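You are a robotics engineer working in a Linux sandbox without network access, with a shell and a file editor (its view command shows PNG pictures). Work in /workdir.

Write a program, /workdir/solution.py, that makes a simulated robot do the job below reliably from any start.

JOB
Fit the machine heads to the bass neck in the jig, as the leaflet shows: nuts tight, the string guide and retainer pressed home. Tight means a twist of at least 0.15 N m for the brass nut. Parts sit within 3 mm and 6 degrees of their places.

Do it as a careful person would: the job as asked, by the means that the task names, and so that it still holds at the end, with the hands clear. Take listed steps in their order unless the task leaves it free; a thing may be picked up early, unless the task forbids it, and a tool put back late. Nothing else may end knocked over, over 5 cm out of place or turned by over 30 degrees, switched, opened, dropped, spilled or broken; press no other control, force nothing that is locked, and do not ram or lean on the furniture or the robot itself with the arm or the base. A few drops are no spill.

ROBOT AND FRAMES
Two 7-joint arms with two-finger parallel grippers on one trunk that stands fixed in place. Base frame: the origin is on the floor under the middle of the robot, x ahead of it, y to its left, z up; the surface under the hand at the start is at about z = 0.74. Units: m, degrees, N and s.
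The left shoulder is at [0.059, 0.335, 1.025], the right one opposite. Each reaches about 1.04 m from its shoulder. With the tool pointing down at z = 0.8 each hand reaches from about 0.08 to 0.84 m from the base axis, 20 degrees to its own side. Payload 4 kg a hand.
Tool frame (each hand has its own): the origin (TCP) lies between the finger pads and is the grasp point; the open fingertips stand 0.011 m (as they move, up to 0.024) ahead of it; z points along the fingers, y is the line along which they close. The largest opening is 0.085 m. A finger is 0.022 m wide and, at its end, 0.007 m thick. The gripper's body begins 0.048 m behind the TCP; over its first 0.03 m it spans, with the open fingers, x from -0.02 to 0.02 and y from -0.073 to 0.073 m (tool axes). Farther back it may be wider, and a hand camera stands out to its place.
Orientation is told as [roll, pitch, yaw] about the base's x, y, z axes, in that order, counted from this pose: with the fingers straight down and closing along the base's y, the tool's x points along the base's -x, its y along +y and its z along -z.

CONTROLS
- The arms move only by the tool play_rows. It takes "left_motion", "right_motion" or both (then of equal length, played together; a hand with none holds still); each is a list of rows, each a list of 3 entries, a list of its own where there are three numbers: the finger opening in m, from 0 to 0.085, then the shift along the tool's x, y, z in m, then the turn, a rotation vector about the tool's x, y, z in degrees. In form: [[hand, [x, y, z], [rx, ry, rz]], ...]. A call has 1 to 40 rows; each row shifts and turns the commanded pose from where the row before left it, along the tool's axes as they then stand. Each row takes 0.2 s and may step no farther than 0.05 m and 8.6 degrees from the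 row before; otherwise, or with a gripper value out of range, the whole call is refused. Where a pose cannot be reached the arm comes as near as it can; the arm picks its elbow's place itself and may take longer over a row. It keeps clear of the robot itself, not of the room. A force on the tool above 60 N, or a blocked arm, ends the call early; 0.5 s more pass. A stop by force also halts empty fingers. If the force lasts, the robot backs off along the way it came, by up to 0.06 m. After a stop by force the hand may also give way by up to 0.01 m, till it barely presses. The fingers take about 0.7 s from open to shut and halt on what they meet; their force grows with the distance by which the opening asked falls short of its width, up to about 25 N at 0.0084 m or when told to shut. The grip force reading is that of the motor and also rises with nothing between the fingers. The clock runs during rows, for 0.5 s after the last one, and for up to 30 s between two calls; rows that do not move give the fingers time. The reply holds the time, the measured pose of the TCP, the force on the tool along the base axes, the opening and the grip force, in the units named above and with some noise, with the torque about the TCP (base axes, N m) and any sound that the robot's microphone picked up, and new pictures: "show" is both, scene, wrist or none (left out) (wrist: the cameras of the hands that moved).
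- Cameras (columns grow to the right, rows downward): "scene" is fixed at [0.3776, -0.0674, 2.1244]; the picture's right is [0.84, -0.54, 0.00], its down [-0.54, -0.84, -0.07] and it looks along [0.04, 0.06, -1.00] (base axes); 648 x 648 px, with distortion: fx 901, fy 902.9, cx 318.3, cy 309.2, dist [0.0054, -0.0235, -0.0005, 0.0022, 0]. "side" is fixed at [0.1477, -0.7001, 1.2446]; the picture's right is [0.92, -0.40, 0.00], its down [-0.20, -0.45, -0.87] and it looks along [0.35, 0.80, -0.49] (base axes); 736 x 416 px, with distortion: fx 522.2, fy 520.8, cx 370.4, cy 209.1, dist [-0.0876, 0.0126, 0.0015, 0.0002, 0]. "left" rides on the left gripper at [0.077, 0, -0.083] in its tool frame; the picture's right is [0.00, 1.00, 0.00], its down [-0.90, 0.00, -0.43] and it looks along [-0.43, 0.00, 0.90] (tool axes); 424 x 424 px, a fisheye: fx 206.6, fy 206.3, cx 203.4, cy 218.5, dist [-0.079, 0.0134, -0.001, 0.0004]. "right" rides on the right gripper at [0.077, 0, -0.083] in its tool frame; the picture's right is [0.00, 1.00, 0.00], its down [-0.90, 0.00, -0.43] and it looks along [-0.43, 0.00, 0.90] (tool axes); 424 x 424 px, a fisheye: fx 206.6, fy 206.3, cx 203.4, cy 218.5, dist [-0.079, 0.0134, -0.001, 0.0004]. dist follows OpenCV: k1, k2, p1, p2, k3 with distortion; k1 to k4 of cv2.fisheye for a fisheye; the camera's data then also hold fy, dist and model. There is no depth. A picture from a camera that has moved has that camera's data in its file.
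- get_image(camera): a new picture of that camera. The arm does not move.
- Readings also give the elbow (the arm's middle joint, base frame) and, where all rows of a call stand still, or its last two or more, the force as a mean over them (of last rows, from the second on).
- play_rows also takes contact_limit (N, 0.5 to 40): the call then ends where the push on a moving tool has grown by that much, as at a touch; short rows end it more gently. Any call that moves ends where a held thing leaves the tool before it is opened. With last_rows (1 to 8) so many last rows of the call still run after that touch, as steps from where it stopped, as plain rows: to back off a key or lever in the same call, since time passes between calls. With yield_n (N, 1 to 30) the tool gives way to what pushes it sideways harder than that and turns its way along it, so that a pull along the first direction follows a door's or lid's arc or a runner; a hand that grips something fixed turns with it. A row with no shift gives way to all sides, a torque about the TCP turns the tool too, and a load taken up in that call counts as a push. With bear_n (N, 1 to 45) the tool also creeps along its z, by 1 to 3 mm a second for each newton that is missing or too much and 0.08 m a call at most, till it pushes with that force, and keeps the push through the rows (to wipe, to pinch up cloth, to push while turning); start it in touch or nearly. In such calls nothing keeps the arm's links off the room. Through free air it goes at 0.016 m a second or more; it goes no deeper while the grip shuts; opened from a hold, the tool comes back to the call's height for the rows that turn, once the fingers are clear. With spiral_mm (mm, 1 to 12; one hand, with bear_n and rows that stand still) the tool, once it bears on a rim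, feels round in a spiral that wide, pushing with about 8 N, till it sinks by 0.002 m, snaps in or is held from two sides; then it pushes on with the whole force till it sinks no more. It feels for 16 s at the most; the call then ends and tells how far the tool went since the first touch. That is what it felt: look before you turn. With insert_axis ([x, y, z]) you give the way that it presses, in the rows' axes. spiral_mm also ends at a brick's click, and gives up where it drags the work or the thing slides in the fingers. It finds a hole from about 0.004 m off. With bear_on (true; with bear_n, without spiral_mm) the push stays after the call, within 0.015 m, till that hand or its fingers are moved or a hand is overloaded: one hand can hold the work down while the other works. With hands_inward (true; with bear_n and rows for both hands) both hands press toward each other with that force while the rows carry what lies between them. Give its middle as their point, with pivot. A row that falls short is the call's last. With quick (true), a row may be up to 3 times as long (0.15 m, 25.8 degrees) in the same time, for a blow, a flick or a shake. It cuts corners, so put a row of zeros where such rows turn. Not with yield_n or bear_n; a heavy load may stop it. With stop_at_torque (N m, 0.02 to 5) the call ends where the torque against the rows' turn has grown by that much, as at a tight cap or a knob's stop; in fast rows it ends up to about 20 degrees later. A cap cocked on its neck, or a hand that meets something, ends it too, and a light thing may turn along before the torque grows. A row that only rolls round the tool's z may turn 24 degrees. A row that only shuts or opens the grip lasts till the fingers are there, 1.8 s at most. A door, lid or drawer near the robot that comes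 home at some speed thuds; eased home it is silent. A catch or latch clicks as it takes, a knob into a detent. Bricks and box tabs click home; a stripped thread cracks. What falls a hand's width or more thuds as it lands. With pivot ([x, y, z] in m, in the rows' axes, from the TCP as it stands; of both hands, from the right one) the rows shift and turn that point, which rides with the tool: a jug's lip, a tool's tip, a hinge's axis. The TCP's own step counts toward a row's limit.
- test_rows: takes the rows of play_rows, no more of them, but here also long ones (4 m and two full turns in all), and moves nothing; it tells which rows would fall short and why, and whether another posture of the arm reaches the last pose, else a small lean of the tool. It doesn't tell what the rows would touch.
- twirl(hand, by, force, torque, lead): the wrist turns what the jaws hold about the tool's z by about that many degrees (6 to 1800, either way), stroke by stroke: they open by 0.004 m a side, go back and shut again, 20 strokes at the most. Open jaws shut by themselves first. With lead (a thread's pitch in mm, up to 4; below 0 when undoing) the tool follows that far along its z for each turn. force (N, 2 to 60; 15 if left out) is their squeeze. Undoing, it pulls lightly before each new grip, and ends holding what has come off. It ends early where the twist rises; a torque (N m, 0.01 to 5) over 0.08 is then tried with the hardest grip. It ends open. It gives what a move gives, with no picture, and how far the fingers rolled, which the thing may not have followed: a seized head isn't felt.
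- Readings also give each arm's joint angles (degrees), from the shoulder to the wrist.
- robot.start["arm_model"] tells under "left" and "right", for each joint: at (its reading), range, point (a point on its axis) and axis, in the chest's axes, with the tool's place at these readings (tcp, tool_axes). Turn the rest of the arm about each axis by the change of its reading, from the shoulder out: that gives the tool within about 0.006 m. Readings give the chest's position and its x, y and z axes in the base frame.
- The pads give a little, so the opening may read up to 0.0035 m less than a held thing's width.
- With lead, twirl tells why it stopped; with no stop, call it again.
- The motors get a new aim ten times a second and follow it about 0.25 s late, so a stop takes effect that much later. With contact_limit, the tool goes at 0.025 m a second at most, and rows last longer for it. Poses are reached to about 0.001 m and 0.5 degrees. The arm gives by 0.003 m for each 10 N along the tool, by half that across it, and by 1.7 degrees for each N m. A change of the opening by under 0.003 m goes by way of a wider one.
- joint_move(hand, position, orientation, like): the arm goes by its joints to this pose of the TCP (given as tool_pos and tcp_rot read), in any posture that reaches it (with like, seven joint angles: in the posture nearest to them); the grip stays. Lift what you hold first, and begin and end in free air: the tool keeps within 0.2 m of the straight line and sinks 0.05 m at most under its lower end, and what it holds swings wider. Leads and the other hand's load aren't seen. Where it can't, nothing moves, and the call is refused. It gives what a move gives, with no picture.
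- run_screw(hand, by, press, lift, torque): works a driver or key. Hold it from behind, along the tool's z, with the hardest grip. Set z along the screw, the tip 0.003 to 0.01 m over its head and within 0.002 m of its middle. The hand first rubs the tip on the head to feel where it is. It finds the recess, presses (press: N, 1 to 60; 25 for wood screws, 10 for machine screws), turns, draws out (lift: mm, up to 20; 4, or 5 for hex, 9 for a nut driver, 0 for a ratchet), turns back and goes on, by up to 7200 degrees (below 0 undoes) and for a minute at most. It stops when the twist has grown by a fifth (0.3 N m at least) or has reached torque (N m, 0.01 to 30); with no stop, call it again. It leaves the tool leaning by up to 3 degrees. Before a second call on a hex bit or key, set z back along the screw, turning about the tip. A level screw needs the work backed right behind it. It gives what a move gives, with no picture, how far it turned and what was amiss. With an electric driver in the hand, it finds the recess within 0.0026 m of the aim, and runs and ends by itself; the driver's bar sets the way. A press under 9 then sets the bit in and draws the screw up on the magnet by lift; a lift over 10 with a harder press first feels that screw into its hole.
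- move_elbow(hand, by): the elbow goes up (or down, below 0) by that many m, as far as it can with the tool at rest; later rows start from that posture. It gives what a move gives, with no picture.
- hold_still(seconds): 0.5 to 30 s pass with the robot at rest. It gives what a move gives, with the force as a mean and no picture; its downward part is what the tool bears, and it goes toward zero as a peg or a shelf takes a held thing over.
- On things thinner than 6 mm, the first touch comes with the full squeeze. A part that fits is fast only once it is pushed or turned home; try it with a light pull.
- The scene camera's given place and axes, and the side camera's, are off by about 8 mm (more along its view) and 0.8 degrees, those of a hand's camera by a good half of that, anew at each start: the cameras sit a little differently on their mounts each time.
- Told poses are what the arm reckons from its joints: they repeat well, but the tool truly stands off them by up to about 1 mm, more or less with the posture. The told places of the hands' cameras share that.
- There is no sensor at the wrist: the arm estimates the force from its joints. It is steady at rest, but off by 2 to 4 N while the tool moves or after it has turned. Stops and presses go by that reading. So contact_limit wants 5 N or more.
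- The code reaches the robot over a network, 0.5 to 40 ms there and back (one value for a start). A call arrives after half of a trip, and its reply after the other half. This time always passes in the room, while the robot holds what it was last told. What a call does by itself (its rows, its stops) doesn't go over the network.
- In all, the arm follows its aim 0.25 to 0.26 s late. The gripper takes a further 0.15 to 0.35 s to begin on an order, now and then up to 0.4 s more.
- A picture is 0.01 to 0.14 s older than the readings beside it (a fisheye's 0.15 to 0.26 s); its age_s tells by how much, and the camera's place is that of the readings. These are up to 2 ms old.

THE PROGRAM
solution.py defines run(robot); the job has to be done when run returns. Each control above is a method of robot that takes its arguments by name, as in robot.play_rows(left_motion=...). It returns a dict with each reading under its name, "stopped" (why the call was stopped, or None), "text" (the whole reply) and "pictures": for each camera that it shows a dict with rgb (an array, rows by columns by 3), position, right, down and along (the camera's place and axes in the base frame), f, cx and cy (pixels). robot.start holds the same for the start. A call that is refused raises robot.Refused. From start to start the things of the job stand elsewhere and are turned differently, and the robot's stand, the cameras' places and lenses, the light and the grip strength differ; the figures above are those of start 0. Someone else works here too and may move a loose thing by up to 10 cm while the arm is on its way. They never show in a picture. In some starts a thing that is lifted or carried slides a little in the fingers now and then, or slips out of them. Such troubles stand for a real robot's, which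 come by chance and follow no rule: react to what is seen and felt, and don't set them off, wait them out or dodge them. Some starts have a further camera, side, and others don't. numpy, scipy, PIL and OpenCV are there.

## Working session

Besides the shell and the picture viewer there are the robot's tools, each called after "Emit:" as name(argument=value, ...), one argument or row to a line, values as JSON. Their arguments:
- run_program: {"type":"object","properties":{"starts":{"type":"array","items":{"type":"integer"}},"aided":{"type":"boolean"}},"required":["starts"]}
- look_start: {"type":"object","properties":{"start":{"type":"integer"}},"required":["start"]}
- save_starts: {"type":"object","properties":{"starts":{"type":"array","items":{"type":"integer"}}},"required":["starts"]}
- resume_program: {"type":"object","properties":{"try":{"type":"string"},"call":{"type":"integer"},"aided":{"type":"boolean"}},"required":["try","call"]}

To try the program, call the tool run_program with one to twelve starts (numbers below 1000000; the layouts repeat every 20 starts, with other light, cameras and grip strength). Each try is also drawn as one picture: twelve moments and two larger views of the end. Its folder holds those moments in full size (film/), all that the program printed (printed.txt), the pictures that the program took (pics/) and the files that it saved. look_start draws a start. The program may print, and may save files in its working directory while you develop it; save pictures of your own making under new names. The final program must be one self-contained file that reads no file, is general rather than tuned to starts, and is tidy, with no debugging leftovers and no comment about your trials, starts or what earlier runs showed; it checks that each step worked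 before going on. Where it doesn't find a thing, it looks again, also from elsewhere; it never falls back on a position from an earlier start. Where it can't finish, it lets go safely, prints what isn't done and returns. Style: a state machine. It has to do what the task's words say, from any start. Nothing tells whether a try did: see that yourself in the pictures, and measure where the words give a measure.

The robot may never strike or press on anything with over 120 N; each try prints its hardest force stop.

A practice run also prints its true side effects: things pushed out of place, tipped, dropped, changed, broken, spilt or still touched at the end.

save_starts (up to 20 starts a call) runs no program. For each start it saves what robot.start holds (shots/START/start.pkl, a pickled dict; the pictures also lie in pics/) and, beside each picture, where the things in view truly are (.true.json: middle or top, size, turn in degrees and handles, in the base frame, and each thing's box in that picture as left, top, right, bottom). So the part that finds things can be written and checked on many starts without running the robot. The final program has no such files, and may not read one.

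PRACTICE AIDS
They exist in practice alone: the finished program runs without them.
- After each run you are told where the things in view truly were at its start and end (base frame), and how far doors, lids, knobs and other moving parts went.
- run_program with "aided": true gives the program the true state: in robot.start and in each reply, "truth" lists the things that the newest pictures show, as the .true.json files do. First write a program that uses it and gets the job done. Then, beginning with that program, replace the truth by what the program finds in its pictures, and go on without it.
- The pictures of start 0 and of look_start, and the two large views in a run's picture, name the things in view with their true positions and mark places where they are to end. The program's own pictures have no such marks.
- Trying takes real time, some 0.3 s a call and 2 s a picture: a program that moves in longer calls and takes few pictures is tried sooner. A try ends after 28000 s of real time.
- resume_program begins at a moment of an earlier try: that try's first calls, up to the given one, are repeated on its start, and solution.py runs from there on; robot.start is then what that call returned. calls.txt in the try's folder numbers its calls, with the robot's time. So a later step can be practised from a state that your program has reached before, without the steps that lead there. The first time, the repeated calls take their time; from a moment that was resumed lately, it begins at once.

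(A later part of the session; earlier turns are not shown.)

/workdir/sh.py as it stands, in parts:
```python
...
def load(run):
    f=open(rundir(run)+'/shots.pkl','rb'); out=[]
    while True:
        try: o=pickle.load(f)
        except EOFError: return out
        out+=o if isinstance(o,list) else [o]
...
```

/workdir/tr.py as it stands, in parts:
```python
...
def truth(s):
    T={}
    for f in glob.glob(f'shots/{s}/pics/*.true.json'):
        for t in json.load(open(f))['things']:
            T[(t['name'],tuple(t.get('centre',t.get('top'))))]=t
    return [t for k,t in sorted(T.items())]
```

View /workdir/v/a.png

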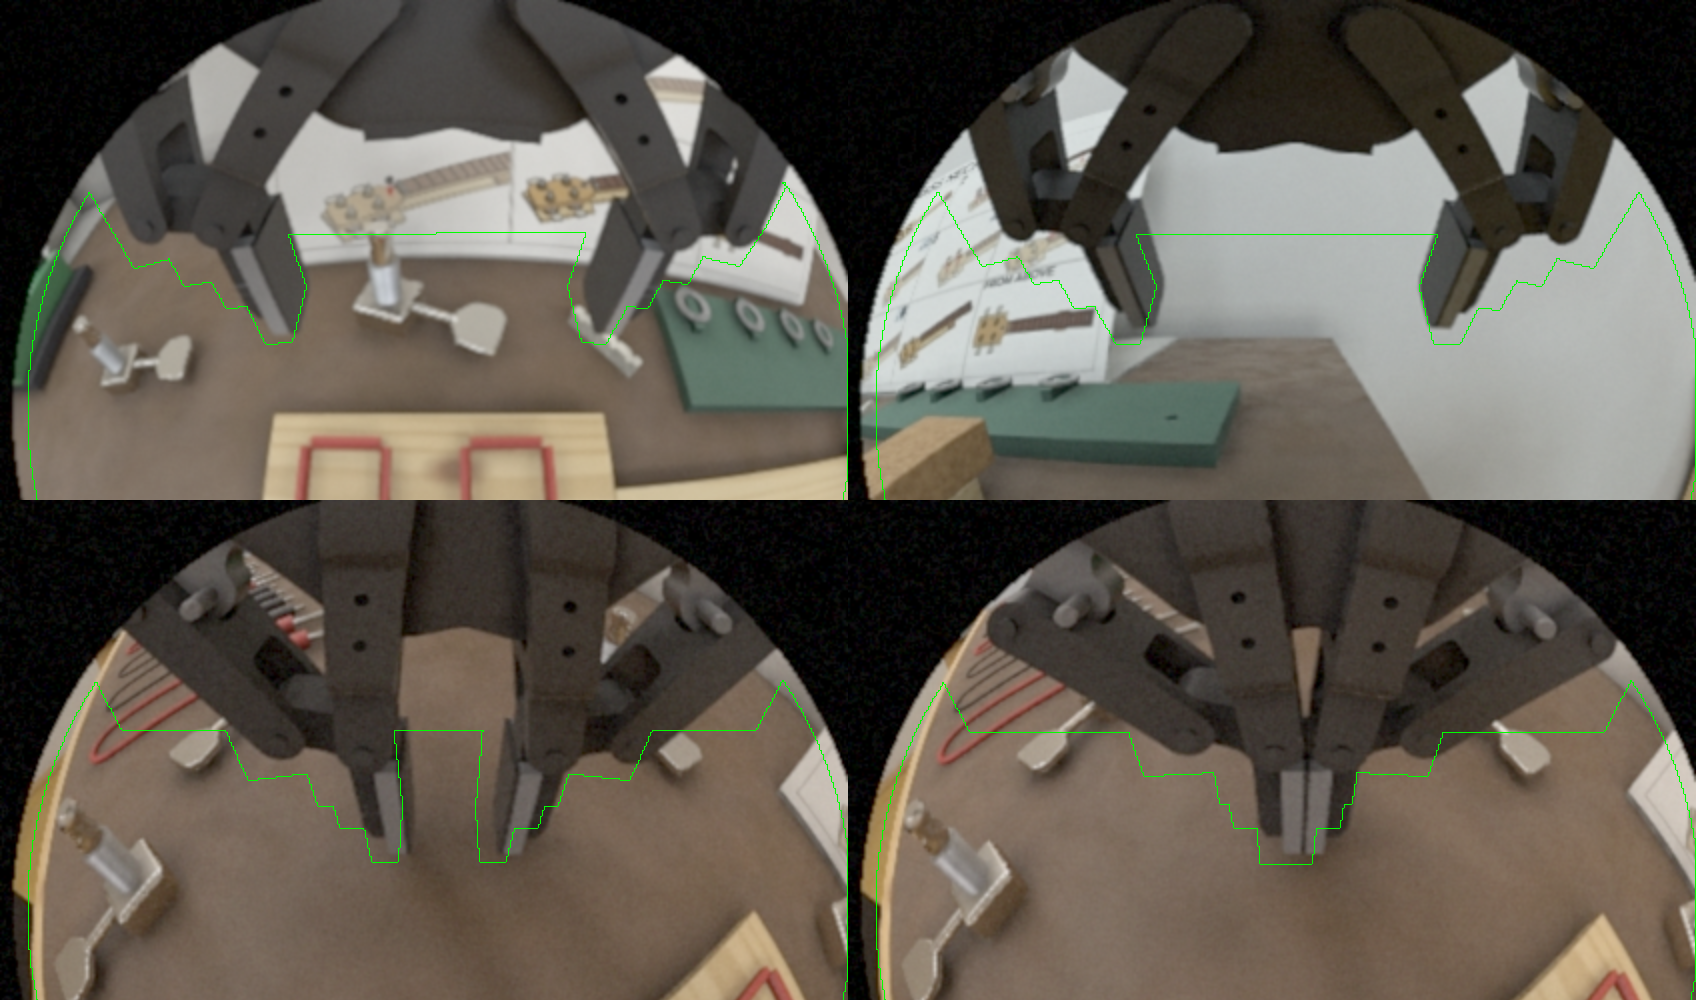

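```bash
cd /workdir; ls; cat build.sh; cat src/10_base.py; cat src/20_view.py
```

```text
__pycache__
ba0.py
ba1.py
build.sh
cam0.py
core.py
dev.py
m1.py
mont.py
off.py
pics
runs
sh.py
shots
solution.py
src
start0
tr.py
v
xlib.py
#!/bin/bash
# build.sh [experiment.py] : core + optional dev tail
cd /workdir; cat src/*.py > core.py; cat core.py $1 > solution.py; python3 -c "import solution" 
"""Fit the machine heads to the bass neck in the jig.

The job runs as a state machine (class Assembly, at the end) in the order of the
leaflet: machine heads, neck, washers, nuts, string guide, string retainer.

Lengths are in mm and angles in degrees. The bench frame is the base frame with
z = 0 on the bench top. A hand's frame is its tool frame turned so that z points
up the wrist and x away from the camera. Poses are 4 x 4 matrices.
"""
from dataclasses import dataclass, field
from enum import Enum, auto
from functools import cached_property
from itertools import product

import cv2
import numpy as np
from scipy import ndimage
from scipy.optimize import least_squares
from scipy.spatial.transform import Rotation

BENCH_ORIGIN = np.array([0.0, 0.0, 740.0])


class Setback(Exception):
    """A step did not work and has to be begun again."""


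# ---------------------------------------------------------------- geometry

def pose(x=0.0, y=0.0, z=0.0, yaw=0.0, pitch=0.0, roll=0.0):
    return frame(Rotation.from_euler("xyz", [roll, pitch, yaw], degrees=True).as_matrix(), (x, y, z))


def frame(axes, origin):
    matrix = np.eye(4)
    matrix[:3, :3] = axes
    matrix[:3, 3] = origin
    return matrix


def inverse(matrix):
    return frame(matrix[:3, :3].T, -matrix[:3, :3].T @ matrix[:3, 3])


def apply(matrix, points):
    return np.asarray(points, float) @ matrix[:3, :3].T + matrix[:3, 3]


def turn(vector):
    """The rotation matrix of a rotation vector in degrees."""
    return cv2.Rodrigues(np.radians(np.asarray(vector, float)))[0]


def turn_vector(axes):
    return Rotation.from_matrix(axes).as_rotvec(degrees=True)


def nudged(matrix, change):
    """The pose shifted by change[:3] and turned in place by change[3:], in the outer frame."""
    return frame(turn(change[3:]) @ matrix[:3, :3], matrix[:3, 3] + change[:3])


def change_between(start, end):
    return np.r_[end[:3, 3] - start[:3, 3], turn_vector(end[:3, :3] @ start[:3, :3].T)]


def raised(matrix, height):
    return frame(matrix[:3, :3], matrix[:3, 3] + (0, 0, height))


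def at_height(matrix, z):
    return raised(matrix, z - matrix[2, 3])


def yaw_of(matrix):
    return np.degrees(np.arctan2(matrix[1, 0] - matrix[0, 1], matrix[0, 0] + matrix[1, 1]))


def tilt_of(matrix):
    return np.degrees(np.arccos(np.clip(matrix[2, 2], -1, 1)))


def apart(one, other):
    """The level distance between two poses."""
    return np.linalg.norm(one[:2, 3] - other[:2, 3])


def wrap(angle, period=360.0):
    return (angle + period / 2) % period - period / 2


def unit(vectors):
    return vectors / (np.linalg.norm(vectors, axis=-1, keepdims=True) + 1e-12)


@dataclass
class Box:
    """A block that spans low to high in the frame `place`."""
    place: np.ndarray
    low: tuple
    high: tuple

    def moved(self, matrix):
        return Box(matrix @ self.place, self.low, self.high)

    def corners(self):
        return apply(self.place, list(product(*zip(self.low, self.high))))

    def skin(self, spacing):
        """Points all over the surface."""
        ticks = [np.linspace(a, b, int(np.ceil((b - a) / spacing)) + 1) for a, b in zip(self.low, self.high)]
        grid = np.stack(np.meshgrid(*ticks), -1).reshape(-1, 3)
        return apply(self.place, grid[((grid == self.low) | (grid == self.high)).any(1)])

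    def distance(self, points):
        """How far points lie outside; below 0 inside."""
        local = apply(inverse(self.place), points)
        beyond = np.maximum(self.low - local, local - self.high)
        return np.linalg.norm(np.maximum(beyond, 0), axis=-1) + np.minimum(beyond.max(-1), 0)


def block(x, y, z):
    return Box(np.eye(4), (x[0], y[0], z[0]), (x[1], y[1], z[1]))


# ---------------------------------------------------------------- the gripper's shape

WIDE_OPEN = 85.0
CAMERA_IN_HAND = np.array([-77.0, 0.0, 83.0])


def tip_depth(opening):
    """How far the fingertips stand below the hand's origin; they swing on links of 57 mm."""
    return np.sqrt(57.15 ** 2 - (opening / 2 - 5.5) ** 2) - 32.95


def finger_boxes(opening):
    inner, tip = opening / 2, -tip_depth(opening)
    one = [block((-11, 11), (inner, inner + 7.5), (tip, tip + 18)),
           block((-11, 11), (inner, inner + 14), (tip + 18, tip + 38)),
           block((-19.5, 19.5), (inner + 1, inner + 14), (tip + 38, tip + 60)),
           block((-14, 14), (inner + 14, inner + 32), (tip + 43, 60))]
    return one + [box.moved(pose(yaw=180)) for box in one]


PALM_BOXES = [block((-20, 20), (-66, 66), (48, 90)),
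              block((-38, 38), (-42, 42), (62, 140))]
WRIST_BOXES = [block((-102, -55), (-18, 18), (72, 125)),
               block((-100, 47), (-47, 47), (140, 230))]


# ---------------------------------------------------------------- pictures

def told_camera_pose(picture):
    u, _, vt = np.linalg.svd(np.stack([picture["right"], picture["down"], picture["along"]], 1))
    return frame(u @ vt, np.asarray(picture["position"]) * 1000 - BENCH_ORIGIN)


class View:
    """A picture with the pose of its camera; for a hand camera also the hand's pose and opening."""

    def __init__(self, picture, camera, hand=None, opening=None):
        self.rgb = np.asarray(picture["rgb"], np.float32)
        self.camera = camera
        self.hand = hand
        self.opening = opening
        self.focal = np.array([picture["f"], picture.get("fy", picture["f"])])
        self.centre = np.array([picture["cx"], picture["cy"]])
        self.fisheye = picture.get("model") == "fisheye"
        self.lens = np.r_[picture.get("dist", ()), np.zeros(5)][:5]

    @property
    def eye(self):
        return self.camera[:3, 3]

    def _fisheye_gain(self, angle):
        return np.polyval([*self.lens[3::-1], 1.0], angle ** 2)

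    def project(self, points):
        x, y, z = np.moveaxis((np.asarray(points, float) - self.eye) @ self.camera[:3, :3], -1, 0)
        if self.fisheye:
            radius = np.hypot(x, y) + 1e-9
            angle = np.arctan2(radius, z)
            scale = angle * self._fisheye_gain(np.minimum(angle, 1.4)) / radius
            return np.stack([x * scale, y * scale], -1) * self.focal + self.centre
        k1, k2, p1, p2, k3 = self.lens
        x, y = x / np.maximum(z, 1), y / np.maximum(z, 1)
        r2 = np.minimum(x * x + y * y, 1.0)
        gain = 1 + r2 * (k1 + r2 * (k2 + r2 * k3))
        return np.stack([x * gain + 2 * p1 * x * y + p2 * (r2 + 2 * x * x),
                         y * gain + 2 * p2 * x * y + p1 * (r2 + 2 * y * y)], -1) * self.focal + self.centre

    def fill(self, mask, boxes, value):
        """Paint the boxes' outlines into a mask of the picture's size."""
        for box in boxes:
            hull = cv2.convexHull(np.round(self.project(box.skin(25))).astype(np.int32))
            cv2.fillConvexPoly(mask, hull, value)

    @cached_property
    def open_area(self):
        """1 where the picture shows the room, 0 on the lens's rim and the gripper."""
        mask = np.ones(self.rgb.shape[:2], np.float32)
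        if self.fisheye:
            rows, columns = np.indices(mask.shape)
            mask[np.hypot(columns - self.centre[0], rows - self.centre[1]) > self.focal[0]] = 0
        if self.hand is not None:
            self.fill(mask, [box.moved(self.hand) for box in finger_boxes(self.opening) + PALM_BOXES], 0)
        return mask

    def sample(self, image, pixels, interpolation=cv2.INTER_LINEAR):
        pixels = np.asarray(pixels, np.float32)
        grid = pixels.reshape(len(pixels), -1, 2)
        values = cv2.remap(image, grid[..., 0], grid[..., 1], interpolation, borderMode=cv2.BORDER_CONSTANT)
        return values.reshape(pixels.shape[:-1] + image.shape[2:])

    def sees(self, points):
        return self.sample(self.open_area, self.project(points)) > 0.99
```

```bash
cd /workdir; cat src/50_arm.py; cat dev.py; cat off.py; cat sh.py; cat tr.py; cat mont.py
```

```text
# ---------------------------------------------------------------- the arms

TOOL_AXES = np.diag([-1.0, 1.0, -1.0])
ROWS_PER_CALL = 40
ROW_TURN = 8.2
TRAVEL_HEIGHT = 135.0


class Rig:
    """The robot with its newest readings."""

    def __init__(self, robot):
        self.robot = robot
        self.readings = dict(robot.start)

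    def call(self, control, **arguments):
        reply = getattr(self.robot, control)(**arguments)
        self.readings.update(reply)
        return reply

    def fixed_view(self, camera):
        picture = self.call("get_image", camera=camera)["pictures"][camera]
        return View(picture, told_camera_pose(picture))


class Arm:
    """One arm with its gripper and camera. `aim` follows the pose that the robot was last told."""

    def __init__(self, rig, name):
        self.rig = rig
        self.name = name
        self.side = 1 if name == "left" else -1
        self.offset = np.zeros(3)
        self.aim = self.hand
        self.asked_opening = min(WIDE_OPEN, self.opening)
        start = rig.robot.start
        self.mount = inverse(self.hand) @ told_camera_pose(start["pictures"][name])
        model = start["arm_model"][name]
        chest = frame(np.transpose(start["chest axes"]), np.multiply(start["chest position"], 1000) - BENCH_ORIGIN)
        joints = apply(chest, np.multiply([*model["point"], model["tcp"]], 1000))[[1, 3, 5, 7]]
        self.shoulder = joints[0]
        self.upper_arm, self.forearm, self.wrist_length = np.linalg.norm(np.diff(joints, axis=0), axis=1)

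    def reading(self, name):
        return np.asarray(self.rig.readings[f"{self.name}_{name}"], float)

    @property
    def hand(self):
        roll, pitch, yaw = self.reading("tcp_rot")
        return pose(*(self.reading("tool_pos") * 1000 - BENCH_ORIGIN + self.offset), yaw, pitch, roll)

    @property
    def opening(self):
        return float(self.reading("grip_width")) * 1000

    # What the arm can reach

    def posture(self, hand):
        """For a hand pose, with the elbow up and a little out: the reach left over, the bend of the
        wrist, and how far the last joint is wound from its stop."""
        line = apply(hand, (0, 0, self.wrist_length)) - self.shoulder
        span, way = np.linalg.norm(line), unit(line)
        spare = self.upper_arm + self.forearm - span
        along = min((span ** 2 + self.upper_arm ** 2 - self.forearm ** 2) / (2 * span), self.upper_arm)
        outward = self.side * unit(np.cross((0, 0, 1), way))
        bulge = unit(self.side * np.cross(way, outward) + 0.45 * outward)
        forearm = hand[:3, :3].T @ unit(line - along * way - np.sqrt(self.upper_arm ** 2 - along ** 2) * bulge)
        winding = self.side * -np.degrees(np.arctan2(forearm[1], forearm[0]))
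        return spare, np.degrees(np.arccos(-forearm[2])), (winding + 15) % 360 - 15

    def strain(self, hand):
        """How awkward a hand pose is: 0 when easy, infinite when out of reach."""
        spare, bend, winding = self.posture(hand)
        least_winding = np.interp(spare, (20, 100), (15, -10))
        if spare < 6 or spare > 470 or bend > 108 or not least_winding < winding < 335:
            return np.inf
        return max(0, 35 - spare) / 10 + max(0, 30 - winding, winding - 300) / 15

    # Motion

    def _path(self, start, end, stride):
        """Hand poses from start to end, the last joint going the way round that it can."""
        yaw = wrap(yaw_of(end) - yaw_of(start))
        wound = self.side * (self.posture(end)[2] - self._winding(start))
        if abs(yaw) > 10 or apart(start, end) > 40:
            yaw += 360 * round((wound - yaw) / 360)
        leans = [turn_vector(pose(yaw=-yaw_of(p))[:3, :3] @ p[:3, :3]) for p in (start, end)]
        shift = end[:3, 3] - start[:3, 3]
        angle = np.hypot(yaw, np.linalg.norm(leans[1] - leans[0]))
        count = max(1, int(np.ceil(max(np.linalg.norm(shift) / stride, angle / ROW_TURN))))
        pace = np.ones(count) if count < 3 else np.r_[0.35, 0.65, np.ones(count - 2), 0.65, 0.35]
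        return [frame(pose(yaw=yaw_of(start) + share * yaw)[:3, :3] @ turn(leans[0] + share * (leans[1] - leans[0])),
                      start[:3, 3] + share * shift) for share in np.cumsum(pace) / pace.sum()]

    def _winding(self, hand):
        """The winding at a pose; near the present one it is read from the joint."""
        reckoned = self.posture(hand)[2]
        if apart(hand, self.hand) > 20 or abs(wrap(yaw_of(hand) - yaw_of(self.hand))) > 20:
            return reckoned
        return 180 - self.reading("joint angles")[6]

    def _rows(self, goals, stride):
        rows, here = [], self.aim
        for goal in goals:
            for there in self._path(here, goal, stride):
                step = inverse(here) @ there
                rows.append([self.asked_opening / 1000, (TOOL_AXES @ step[:3, 3] / 1000).tolist(),
                             (TOOL_AXES @ turn_vector(step[:3, :3])).tolist()])
                here = there
        return rows

    def _still_rows(self, count):
        return [[self.asked_opening / 1000, [0.0] * 3, [0.0] * 3] for _ in range(count)]

    def _play(self, rows, **options):
        """Play rows; gives the reason if they were stopped."""
        for first in range(0, len(rows), ROWS_PER_CALL):
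            motion = {f"{self.name}_motion": rows[first:first + ROWS_PER_CALL]}
            stopped = self.rig.call("play_rows", **motion, **options)["stopped"]
            if stopped:
                return stopped
        return None

    def move(self, *goals, stride=35.0, opening=None):
        """Go through the goals in free air."""
        if opening is not None:
            self.asked_opening = float(opening)
        stopped = self._play(self._rows(goals, stride) + self._still_rows(1))
        miss = change_between(goals[-1], self.hand)
        if stopped or np.linalg.norm(miss[:3]) > 5 or np.linalg.norm(miss[3:]) > 2:
            self.aim = self.hand
            raise Setback(f"the {self.name} hand fell short of its goal ({stopped or 'out of reach'})")
        self.aim = nudged(goals[-1], 0.3 * miss)

    def travel(self, goal, opening=None, height=TRAVEL_HEIGHT):
        """Go up, over everything on the bench, and down to the goal."""
        over = [at_height(p, height) for p in (self.aim, goal) if p[2, 3] < height - 1]
        self.move(*over, goal, opening=opening)

    def home_in(self, goal, tolerance=0.3):
        """Go to the goal and work off what the friction in the joints leaves."""
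        self.move(goal, stride=12)
        for _ in range(6):
            if apart(goal, self.hand) < tolerance:
                break
            self.aim = nudged(self.aim, 0.3 * change_between(self.aim, self.hand))
            self.move(goal)

    def feel_to(self, goal, limit=6.0, stride=1.5):
        """Go to the goal unless something is touched on the way; gives whether it was."""
        start = self.aim
        if not self._play(self._rows([goal], stride), contact_limit=limit):
            self.aim = goal
            return False
        way = change_between(start, goal)
        self.aim = nudged(start, way * (change_between(start, self.hand)[:3] @ way[:3]) / (way[:3] @ way[:3] + 1e-9))
        return True

    def press(self, force, rows=6, **options):
        """Push along the fingers with a force."""
        self._play(self._still_rows(rows), bear_n=force, **options)
        self.aim = self.hand

    def grip(self, opening):
        self.asked_opening = float(np.clip(opening, 0, WIDE_OPEN))
        self._play(self._still_rows(2))

    def twirl(self, **arguments):
        reply = self.rig.call("twirl", hand=self.name, **arguments)
        self.aim, self.asked_opening = self.hand, min(WIDE_OPEN, self.opening)
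        return reply

    def look(self):
        picture = self.rig.call("get_image", camera=self.name)["pictures"][self.name]
        return View(picture, self.hand @ self.mount, self.hand, self.opening)


"""Development harness: records every call and picture of a run."""
import pickle, time, os, sys, traceback, numpy as np
np.set_printoptions(precision=2,suppress=True,linewidth=220)
class Rec:
    def __init__(s,robot):
        s.r=robot; s.start=robot.start; s.Refused=robot.Refused; s.last=dict(robot.start); s.f=open('shots.pkl','wb'); s.l=open('log.txt','w',buffering=1); s.n=0; s.np=0
        s.truth=robot.start.get('truth'); s.t0=time.time(); s.arms={}
        s.id=int(os.getcwd().split('start')[-1].split('_')[0])
    def log(s,*a): print(*a,file=s.l)
    def where(s):
        return '/'.join([f.name for f in traceback.extract_stack() if f.filename.endswith('solution.py') and f.name not in('run','call','_play','<lambda>','<module>','<listcomp>')][-4:])
    def __getattr__(s,name):
        fn=getattr(s.r,name)
        def call(**k):
            try: r=fn(**k)
            except s.Refused as e: s.log('REFUSED',name,e); raise
            s.n+=1; s.last.update(r)
            if r.get('truth'): s.truth=r['truth']
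            w=s.where()
            for c,p in r.get('pictures',{}).items():
                p=dict(p); p['cam']=c; p['tag']=w; p['truth']=r.get('truth'); p['call']=s.n
                p['read']={a:b for a,b in s.last.items() if a.startswith(('left_','right_','clock'))}
                if c in s.arms: p['mount']=s.arms[c].mount.copy(); p['offset']=s.arms[c].offset.copy()
                pickle.dump(p,s.f); s.f.flush(); s.log(f'  #{s.n} PIC {s.np} {c} {w}'); s.np+=1
            if name!='get_image':
                hs=[k['hand']] if 'hand' in k else [h for h in('left','right') if h+'_motion' in k] or ['left','right']
                ex=[l for l in r['text'].split('\n') if not l.startswith(('left_','right_','chest','clock')) and 'joints allow' not in l]
                ex=[l.replace("the force on the tool changed by as much as was asked; the commanded pose now lies on the row's line, as far along as the tool got",'TOUCH') for l in ex]
                o={a:(len(b) if a.endswith('_motion') else b) for a,b in k.items() if a!='hand'}
                for h in hs:
                    g=lambda n:np.array(s.last[f'{h}_{n}'])
                    s.log(f"  #{s.n} {s.last['clock']:.0f}s {h[0]} {w} {name if name!='play_rows' else ''}{list(o.items()) if len(o)>1 else list(o.values())} p{(g('tool_pos')*1000-[0,0,740]).round(1).tolist()} r{g('tcp_rot').tolist()} F{g('contact_force').tolist()} M{g('moment').tolist()} w{g('grip_width')*1000:.1f}/{g('gripper_force')} q{g('joint angles').round().astype(int).tolist()}",*ex)
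            return r
        return call
    def things(s,name): return [t for t in s.truth if name in t['name']]
    def tell(s,name):
        s.log('TRUTH',name,[((np.array(t['centre'])*1000-[0,0,740]).round().astype(int).tolist(),t['yaw'],t['tilt']) for t in s.things(name)])
import os; os.environ['OPENBLAS_NUM_THREADS']='1'
from core import *
import pickle
from sh import load, rundir
from mont import mont
np.set_printoptions(precision=2,suppress=True,linewidth=220)
def mkview(p,mount=None,offset=None):
    c=p['cam']
    if c in('scene','side'): v=View(p,told_camera_pose(p))
    else:
        if 'read' in p:
            r=p['read']; ro,pi,ya=r[c+'_tcp_rot']; H=pose(*(np.array(r[c+'_tool_pos'])*1000-BENCH_ORIGIN),ya,pi,ro); w=r[c+'_grip_width']*1000
        else:
            q,R=p[c+'_pose']; H=frame(R@TOOL_AXES,q*1000-BENCH_ORIGIN); w=p[c+'_w']*1000
        if mount is None: mount=p.get('mount',inverse(H)@told_camera_pose(p))
        H[:3,3]+=p.get('offset',0) if offset is None else offset
        v=View(p,H@mount,H,w)
    v.p=p; return v
def bgr(im): return np.clip(im[...,::-1],0,255).astype(np.uint8).copy()
def label(im,t): cv2.putText(im,str(t),(2,12),0,0.42,(0,255,255),1); return im
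import sys,pickle,cv2,glob,os
from mont import mont
def rundir(run):
    run=str(run)
    if '_' in run: a,b=run.split('_'); return f'/workdir/runs/{int(a):03d}_start{b}'
    return sorted(glob.glob(f'/workdir/runs/{int(run):03d}_*'))[0]
def load(run):
    f=open(rundir(run)+'/shots.pkl','rb'); out=[]
    while True:
        try: o=pickle.load(f)
        except EOFError: return out
        out+=o if isinstance(o,list) else [o]
if __name__=='__main__':
    S=load(sys.argv[1]); cols=int(sys.argv[2]); sc=float(sys.argv[3])
    idx=eval(sys.argv[4]) if len(sys.argv)>4 else range(len(S))
    ims=[]
    for i in idx:
        if i>=len(S): break
        im=S[i]['rgb'][:,:,::-1]
        if S[i]['model']=='fisheye': im=im[::-1,::-1]
        im=im.copy(); cv2.putText(im,f"{i} {S[i].get('tag','')}",(2,12),0,0.4,(0,255,255),1); ims.append(im)
    mont(ims,sys.argv[5] if len(sys.argv)>5 else '/workdir/v/a.png',cols,sc)
import json,pickle,glob
def truth(s):
    T={}
    for f in glob.glob(f'shots/{s}/pics/*.true.json'):
        for t in json.load(open(f))['things']:
            T[(t['name'],tuple(t.get('centre',t.get('top'))))]=t
    return [t for k,t in sorted(T.items())]
import sys,cv2,numpy as np
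def mont(files,out,cols=3,scale=1.0):
    ims=[cv2.imread(f) if isinstance(f,str) else f for f in files]
    ims=[cv2.resize(i,None,fx=scale,fy=scale,interpolation=cv2.INTER_CUBIC if scale>1 else cv2.INTER_AREA) for i in ims]
    h=max(i.shape[0] for i in ims);w=max(i.shape[1] for i in ims)
    rows=(len(ims)+cols-1)//cols
    M=np.zeros((rows*h,cols*w,3),np.uint8)
    for k,i in enumerate(ims):
        if i.ndim==2:i=cv2.cvtColor(i,cv2.COLOR_GRAY2BGR)
        M[(k//cols)*h:(k//cols)*h+i.shape[0],(k%cols)*w:(k%cols)*w+i.shape[1]]=i
    cv2.imwrite(out,M)
if __name__=='__main__':
    mont(sys.argv[4:],sys.argv[1],int(sys.argv[2]),float(sys.argv[3]))
```

View /workdir/start0/pics/000_scene.png

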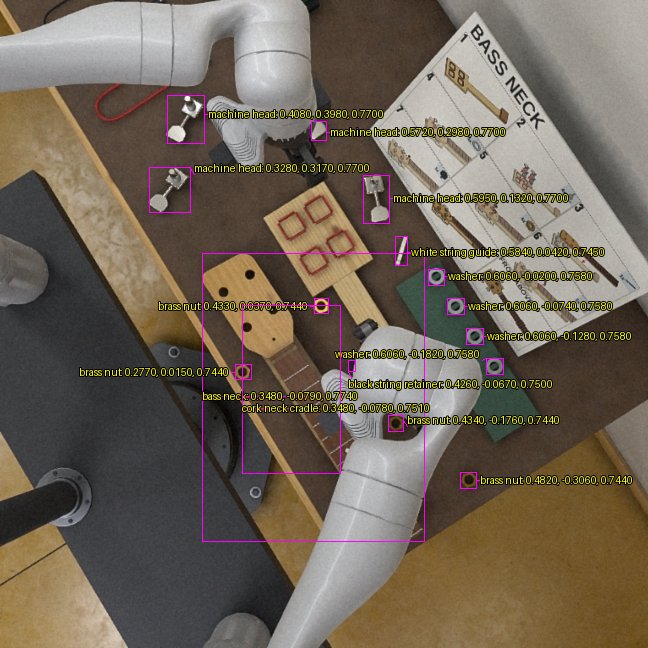

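```bash
cd /workdir; ls runs; for r in runs/*; do echo $r $(ls $r); done; python3 - <<'E'
from sh import load
for r in ['2_0','3_0','4_20','4_4','4_7','4_6']:
    S=load(r); print(r,len(S),[ (i,p.get('tag')) for i,p in enumerate(S)])
from tr import truth
for t in truth(0): print({k:v for k,v in t.items() if k!='box'})
E
cat ba1.py; cat cam0.py
```

```text
002_start0
003_start0
004_start20
004_start4
004_start6
004_start7
runs/002_start0 calls.txt film film.png pics printed.txt shots.pkl solution.py
runs/003_start0 calls.txt film film.png pics printed.txt shots.pkl solution.py
runs/004_start20 calls.txt film film.png pics printed.txt shots.pkl solution.py
runs/004_start4 calls.txt film film.png pics printed.txt shots.pkl solution.py
runs/004_start6 calls.txt film film.png pics printed.txt shots.pkl solution.py
runs/004_start7 calls.txt film film.png pics printed.txt shots.pkl solution.py
2_0 9 [(0, ''), (1, ''), (2, ''), (3, ''), (4, ''), (5, ''), (6, ''), (7, ''), (8, '')]
3_0 22 [(0, 'jig'), (1, 'jig'), (2, 'jig'), (3, 'jig'), (4, 'jig'), (5, 'jig'), (6, 'jig'), (7, 'neck'), (8, 'neck'), (9, 'neck'), (10, 'slot'), (11, 'slot'), (12, 'mh'), (13, 'mh'), (14, 'mh'), (15, 'mh'), (16, 'guide'), (17, 'ret'), (18, 'ret'), (19, 'nut'), (20, 'washer'), (21, 'guide')]
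4_20 2 [(0, 'g0.025'), (1, 'g0.000')]
4_4 4 [(0, 'nut'), (1, 'nut'), (2, 'nut'), (3, 'nut')]
4_7 8 [(0, 'nut'), (1, 'nut'), (2, 'nut'), (3, 'nut'), (4, 'nut'), (5, 'nut'), (6, 'nut'), (7, 'nut')]
4_6 4 [(0, 'nut'), (1, 'nut'), (2, 'nut'), (3, 'nut')]
{'name': 'bass neck', 'centre': [0.348, -0.079, 0.774], 'size': [0.498, 0.084, 0.025], 'yaw': -88.0, 'tilt': 0, 'foot_top_z': [0.762, 0.787]}
{'name': 'black string retainer', 'centre': [0.426, -0.067, 0.75], 'size': [0.017, 0.017, 0.02], 'yaw': 38.0, 'tilt': 0, 'foot_top_z': [0.74, 0.76]}
{'name': 'brass nut', 'centre': [0.277, 0.015, 0.744], 'size': [0.021, 0.024, 0.008], 'yaw': 16.0, 'tilt': 0, 'foot_top_z': [0.74, 0.748]}
{'name': 'brass nut', 'centre': [0.433, 0.037, 0.744], 'size': [0.021, 0.024, 0.008], 'yaw': -41.0, 'tilt': 0, 'foot_top_z': [0.74, 0.748]}
{'name': 'brass nut', 'centre': [0.434, -0.176, 0.744], 'size': [0.021, 0.024, 0.008], 'yaw': -39.0, 'tilt': 0, 'foot_top_z': [0.74, 0.748]}
{'name': 'brass nut', 'centre': [0.482, -0.306, 0.744], 'size': [0.021, 0.024, 0.008], 'yaw': -165.0, 'tilt': 0, 'foot_top_z': [0.74, 0.748]}
{'name': 'cork neck cradle', 'centre': [0.348, -0.078, 0.751], 'size': [0.33, 0.06, 0.022], 'yaw': -88.0, 'tilt': 0, 'foot_top_z': [0.74, 0.762]}
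{'name': 'machine head', 'centre': [0.328, 0.317, 0.77], 'size': [0.029, 0.072, 0.06], 'yaw': -69.0, 'tilt': 0, 'foot_top_z': [0.74, 0.799]}
{'name': 'machine head', 'centre': [0.408, 0.398, 0.77], 'size': [0.029, 0.072, 0.06], 'yaw': -63.0, 'tilt': 0, 'foot_top_z': [0.74, 0.799]}
{'name': 'machine head', 'centre': [0.572, 0.298, 0.77], 'size': [0.029, 0.072, 0.06], 'yaw': 4.0, 'tilt': 0, 'foot_top_z': [0.74, 0.799]}
{'name': 'machine head', 'centre': [0.595, 0.132, 0.77], 'size': [0.029, 0.072, 0.06], 'yaw': -21.0, 'tilt': 0, 'foot_top_z': [0.74, 0.799]}
{'name': 'washer', 'centre': [0.606, -0.182, 0.758], 'size': [0.025, 0.024, 0.002], 'yaw': -90.0, 'tilt': 0, 'foot_top_z': [0.757, 0.759]}
{'name': 'washer', 'centre': [0.606, -0.128, 0.758], 'size': [0.025, 0.024, 0.002], 'yaw': -90.0, 'tilt': 0, 'foot_top_z': [0.757, 0.759]}
{'name': 'washer', 'centre': [0.606, -0.074, 0.758], 'size': [0.025, 0.024, 0.002], 'yaw': -90.0, 'tilt': 0, 'foot_top_z': [0.757, 0.759]}
{'name': 'washer', 'centre': [0.606, -0.02, 0.758], 'size': [0.025, 0.024, 0.002], 'yaw': -90.0, 'tilt': 0, 'foot_top_z': [0.757, 0.759]}
{'name': 'white string guide', 'centre': [0.584, 0.042, 0.745], 'size': [0.005, 0.044, 0.01], 'yaw': 131.0, 'tilt': 0, 'foot_top_z': [0.74, 0.75]}
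from cam0 import *
S=load(3)
Vs=[V(p) for p in S[:12]]
names='nx ny na nz ha hb hr sx sr jx jy ja jl jw jz'.split()
g0=np.array([342,110,2,779,33,25,7.5,72,2.2,487,124,0,73,52,752.])
def model(g):
    d=dict(zip(names,g)); out=[]
    Rn=rz(d['na']); c=np.array([d['nx'],d['ny'],d['nz']])
    for a in(-1,1):
        for b in(-1,1):
            out.append((*circ(c+Rn@[b*d['hb'],a*d['ha'],0],d['hr']),1,0))
    out.append((*circ(c+Rn@[0,-d['sx'],0],d['sr'],12),1,0))
    Rj=rz(d['ja']); c=np.array([d['jx'],d['jy'],d['jz']]); w,l=d['jw'],d['jl']
    for a,b,N in(([w,-l],[w,l],[1,0]),([-w,-l],[-w,l],[-1,0]),([-w,l],[w,l],[0,1]),([22,-l],[w,-l],[0,-1]),([-22,-l],[-w+12,-l],[0,-1])):
        out.append((*seg(c+Rj@[*a,0],c+Rj@[*b,0],Rj@[*N,0],20),-1,1))
    P=np.concatenate([o[0] for o in out])*1e-3;T=np.concatenate([o[1] for o in out]);N=np.concatenate([o[2] for o in out])
    return P,T,N,np.concatenate([[o[3]]*len(o[0]) for o in out]),np.concatenate([[o[4]]*len(o[0]) for o in out])
ng=len(g0)
x=np.r_[g0,np.zeros(6+6*len(Vs))]
if __name__=='__main__':
  for it,reach in enumerate((9,7,5,3,2,2,2)):
    P,T,N,sg,sil=model(x[:ng]); obs=[]
    for i,v in enumerate(Vs):
        mount(v,x[ng:ng+6],x[ng+6+6*i:][:6])
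        e,n,b=snap(v,v.rgb.astype(float).mean(2),P,T,N,reach,sg)
        ok=free(v,e)&(b>6)&((sil==0)|(((P-v.o)*N).sum(1)>0))&(np.linalg.norm(P-v.o,axis=1)<0.22); obs.append((e,n,ok))
    def res(x):
        P=model(x[:ng])[0]; r=[]
        for i,v in enumerate(Vs):
            mount(v,x[ng:ng+6],x[ng+6+6*i:][:6]); e,n,ok=obs[i]
            q=((v.proj(P[ok])-e[ok])*n[ok]).sum(1); c=reach*0.2; r.append(np.sign(q)*c*np.sqrt(np.log1p((q/c)**2))/0.4)
        return np.concatenate(r+[(x[ng+6:].reshape(-1,6)/[.3,.3,.3,.05,.05,.05]).ravel(),x[ng:ng+6]/[4,4,4,.5,.5,.5]])
    r=least_squares(res,x); x=r.x
    print(it,len(r.fun),np.std(r.fun)*0.4,dict(zip(names,x[:ng].round(2).tolist())),x[ng:ng+6])
  print(x[ng+6:].reshape(-1,6).round(2)); print(np.sqrt(np.diag(np.linalg.inv(r.jac.T@r.jac)))[:ng+6].round(2))
  np.save('v/ba1.npy',x)
  ims=[]
  for i in (0,1,6,7,9,11):
    v=Vs[i]; im=cv2.resize(v.rgb[:,:,::-1],None,fx=1.5,fy=1.5,interpolation=cv2.INTER_CUBIC)
    for u in v.proj(model(x[:ng])[0])[obs[i][2]]: cv2.circle(im,tuple(((u+.5)*1.5-.5).round().astype(int)),0,(0,255,0))
    ims.append(im[::-1,::-1])
  mont(ims,'v/a.png',3,1)
import numpy as np, cv2
from xlib import *
from sh import load
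from mont import mont
class V:
    def __init__(s,p,corr=None):
        s.p=p; s.rgb=p['rgb']; s.f=np.array([p['f'],p['fy']]); s.c=np.array([p['cx'],p['cy']]); s.k=np.array(p['dist']); s.fish=p['model']=='fisheye'
        A=np.stack([p['right'],p['down'],p['along']],1); u,_,vt=np.linalg.svd(A); s.R0=u@vt; s.o0=np.array(p['position']); s.set(corr)
    def set(s,corr):
        if corr is None: corr=np.zeros(6)
        s.o=s.o0+s.R0@corr[:3]; s.R=s.R0@Rot.from_rotvec(corr[3:6]).as_matrix()
        if len(corr)>6: s.o=s.o+corr[6:9]
    def proj(s,P):
        q=(np.asarray(P)-s.o)@s.R
        if s.fish:
            r=np.hypot(q[...,0],q[...,1])+1e-12; t=np.arctan2(r,q[...,2]); t2=t*t; k=s.k
            d=t*(1+t2*(k[0]+t2*(k[1]+t2*(k[2]+t2*k[3]))))
            return q[...,:2]*(d/r)[...,None]*s.f+s.c
        x=q[...,0]/q[...,2];y=q[...,1]/q[...,2];r2=x*x+y*y;k=s.k;a=1+r2*(k[0]+r2*(k[1]+r2*k[4]))
        return np.stack([x*a+2*k[2]*x*y+k[3]*(r2+2*x*x),y*a+k[2]*(r2+2*y*y)+2*k[3]*x*y],-1)*s.f+s.c
    def ray(s,uv):
        m=(np.asarray(uv,float)-s.c)/s.f; d=np.linalg.norm(m,axis=-1)+1e-12; t=d.copy(); k=s.k
        for _ in range(12):
            t2=t*t; t=d/(1+t2*(k[0]+t2*(k[1]+t2*(k[2]+t2*k[3]))))
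        return np.concatenate([m*(np.sin(t)/d)[...,None],np.cos(t)[...,None]],-1)@s.R.T
    def hit(s,uv,z):
        r=s.ray(uv); return s.o+r*((z-s.o[2])/r[...,2])[...,None]
    def plane(s,c,u,v,w,h,res,interp=cv2.INTER_CUBIC):
        a=(np.arange(int(round(w/res)))+.5)*res-w/2; b=(np.arange(int(round(h/res)))+.5)*res-h/2
        P=np.array(c)+a[None,:,None]*np.array(u)+b[:,None,None]*np.array(v)
        uv=s.proj(P).astype(np.float32)
        return cv2.remap(s.rgb,uv[...,0],uv[...,1],interp)[:,:,::-1].copy()
    def top(s,c,w,h,res,yaw=0):
        a=np.radians(yaw)
        return s.plane(c,[np.sin(a),-np.cos(a),0],[-np.cos(a),-np.sin(a),0],w,h,res)
def grid(im,res,step=0.01):
    im=im.copy();h,w=im.shape[:2]
    n=int(max(h,w)*res/step)
    for i in range(-n,n+1):
        for j in range(-n,n+1):
            x=int(round(w/2+i*step/res-.5));y=int(round(h/2+j*step/res-.5))
            cv2.drawMarker(im,(x,y),(255,255,0) if i or j else (0,0,255),cv2.MARKER_CROSS,5,1)
    return im
from scipy.optimize import least_squares
from scipy import ndimage as ndi
MR=Rot.from_euler('xyz',[-25.5,0,90],degrees=True).as_matrix(); MP=np.array([0.077,0,-0.083])
def mount(v,m,d=None):
    p,R=v.p[v.p['cam']+'_pose']
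    if d is not None: p=p+d[:3]*1e-3; R=Rot.from_rotvec(np.radians(d[3:6])).as_matrix()@R
    v.o=p+R@(MP+np.array(m[:3])*1e-3); v.R=R@MR@Rot.from_rotvec(np.radians(m[3:6])).as_matrix()
def snap(v,img,P,T,N,reach,sign=1):
    u=v.proj(P); t=v.proj(P+T*1e-4)-u; t/=np.linalg.norm(t,axis=1)[:,None]; n=np.stack([t[:,1],-t[:,0]],1)
    n*=np.sign(((v.proj(P+N*1e-4)-u)*n).sum(1))[:,None]
    s=np.arange(-reach-1,reach+1.01,0.25)
    q=(u[:,None]+s[None,:,None]*n[:,None]).astype(np.float32)
    pr=ndi.map_coordinates(img,[q[...,1],q[...,0]],order=3,mode='nearest')
    g=ndi.gaussian_filter1d(pr,2.5,axis=1,order=1)*4*np.reshape(sign,(-1,1))
    g=g[:,4:-4]; s=s[4:-4]
    k=np.clip(np.argmax(g*(1-0.3*(s/reach)**2),1),1,len(s)-2); i=np.arange(len(u))
    a,b,c=g[i,k-1],g[i,k],g[i,k+1]; off=s[k]+0.25*np.clip((a-c)/(2*(a-2*b+c)-1e-9),-1,1)
    return u+n*off[:,None],n,b
def circ(c,r,n=32):
    a=np.arange(n)*2*np.pi/n; N=np.stack([np.cos(a),np.sin(a),0*a],1); return np.array(c)+r*N,np.stack([-N[:,1],N[:,0],0*a],1),N
def seg(a,b,N,n=10,m=0.1):
    a=np.array(a,float);b=np.array(b,float);t=np.linspace(m,1-m,n)[:,None]
    return a+(b-a)*t,np.tile((b-a)/np.linalg.norm(b-a),(n,1)),np.tile(np.array(N,float),(n,1))
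def rz(a): return Rot.from_euler('z',a,degrees=True).as_matrix()
def free(v,u):
    return (np.hypot(*(u-v.c).T)<200)&((u[:,1]<250)|((abs(u[:,0]-203)<60)&(u[:,1]<335)))
```

```bash
cd /workdir; python3 sh.py 3 4 0.9 "[0,2,6,8,10,12,13,15,16,17,19,20]"
```

```text
(no output)
```

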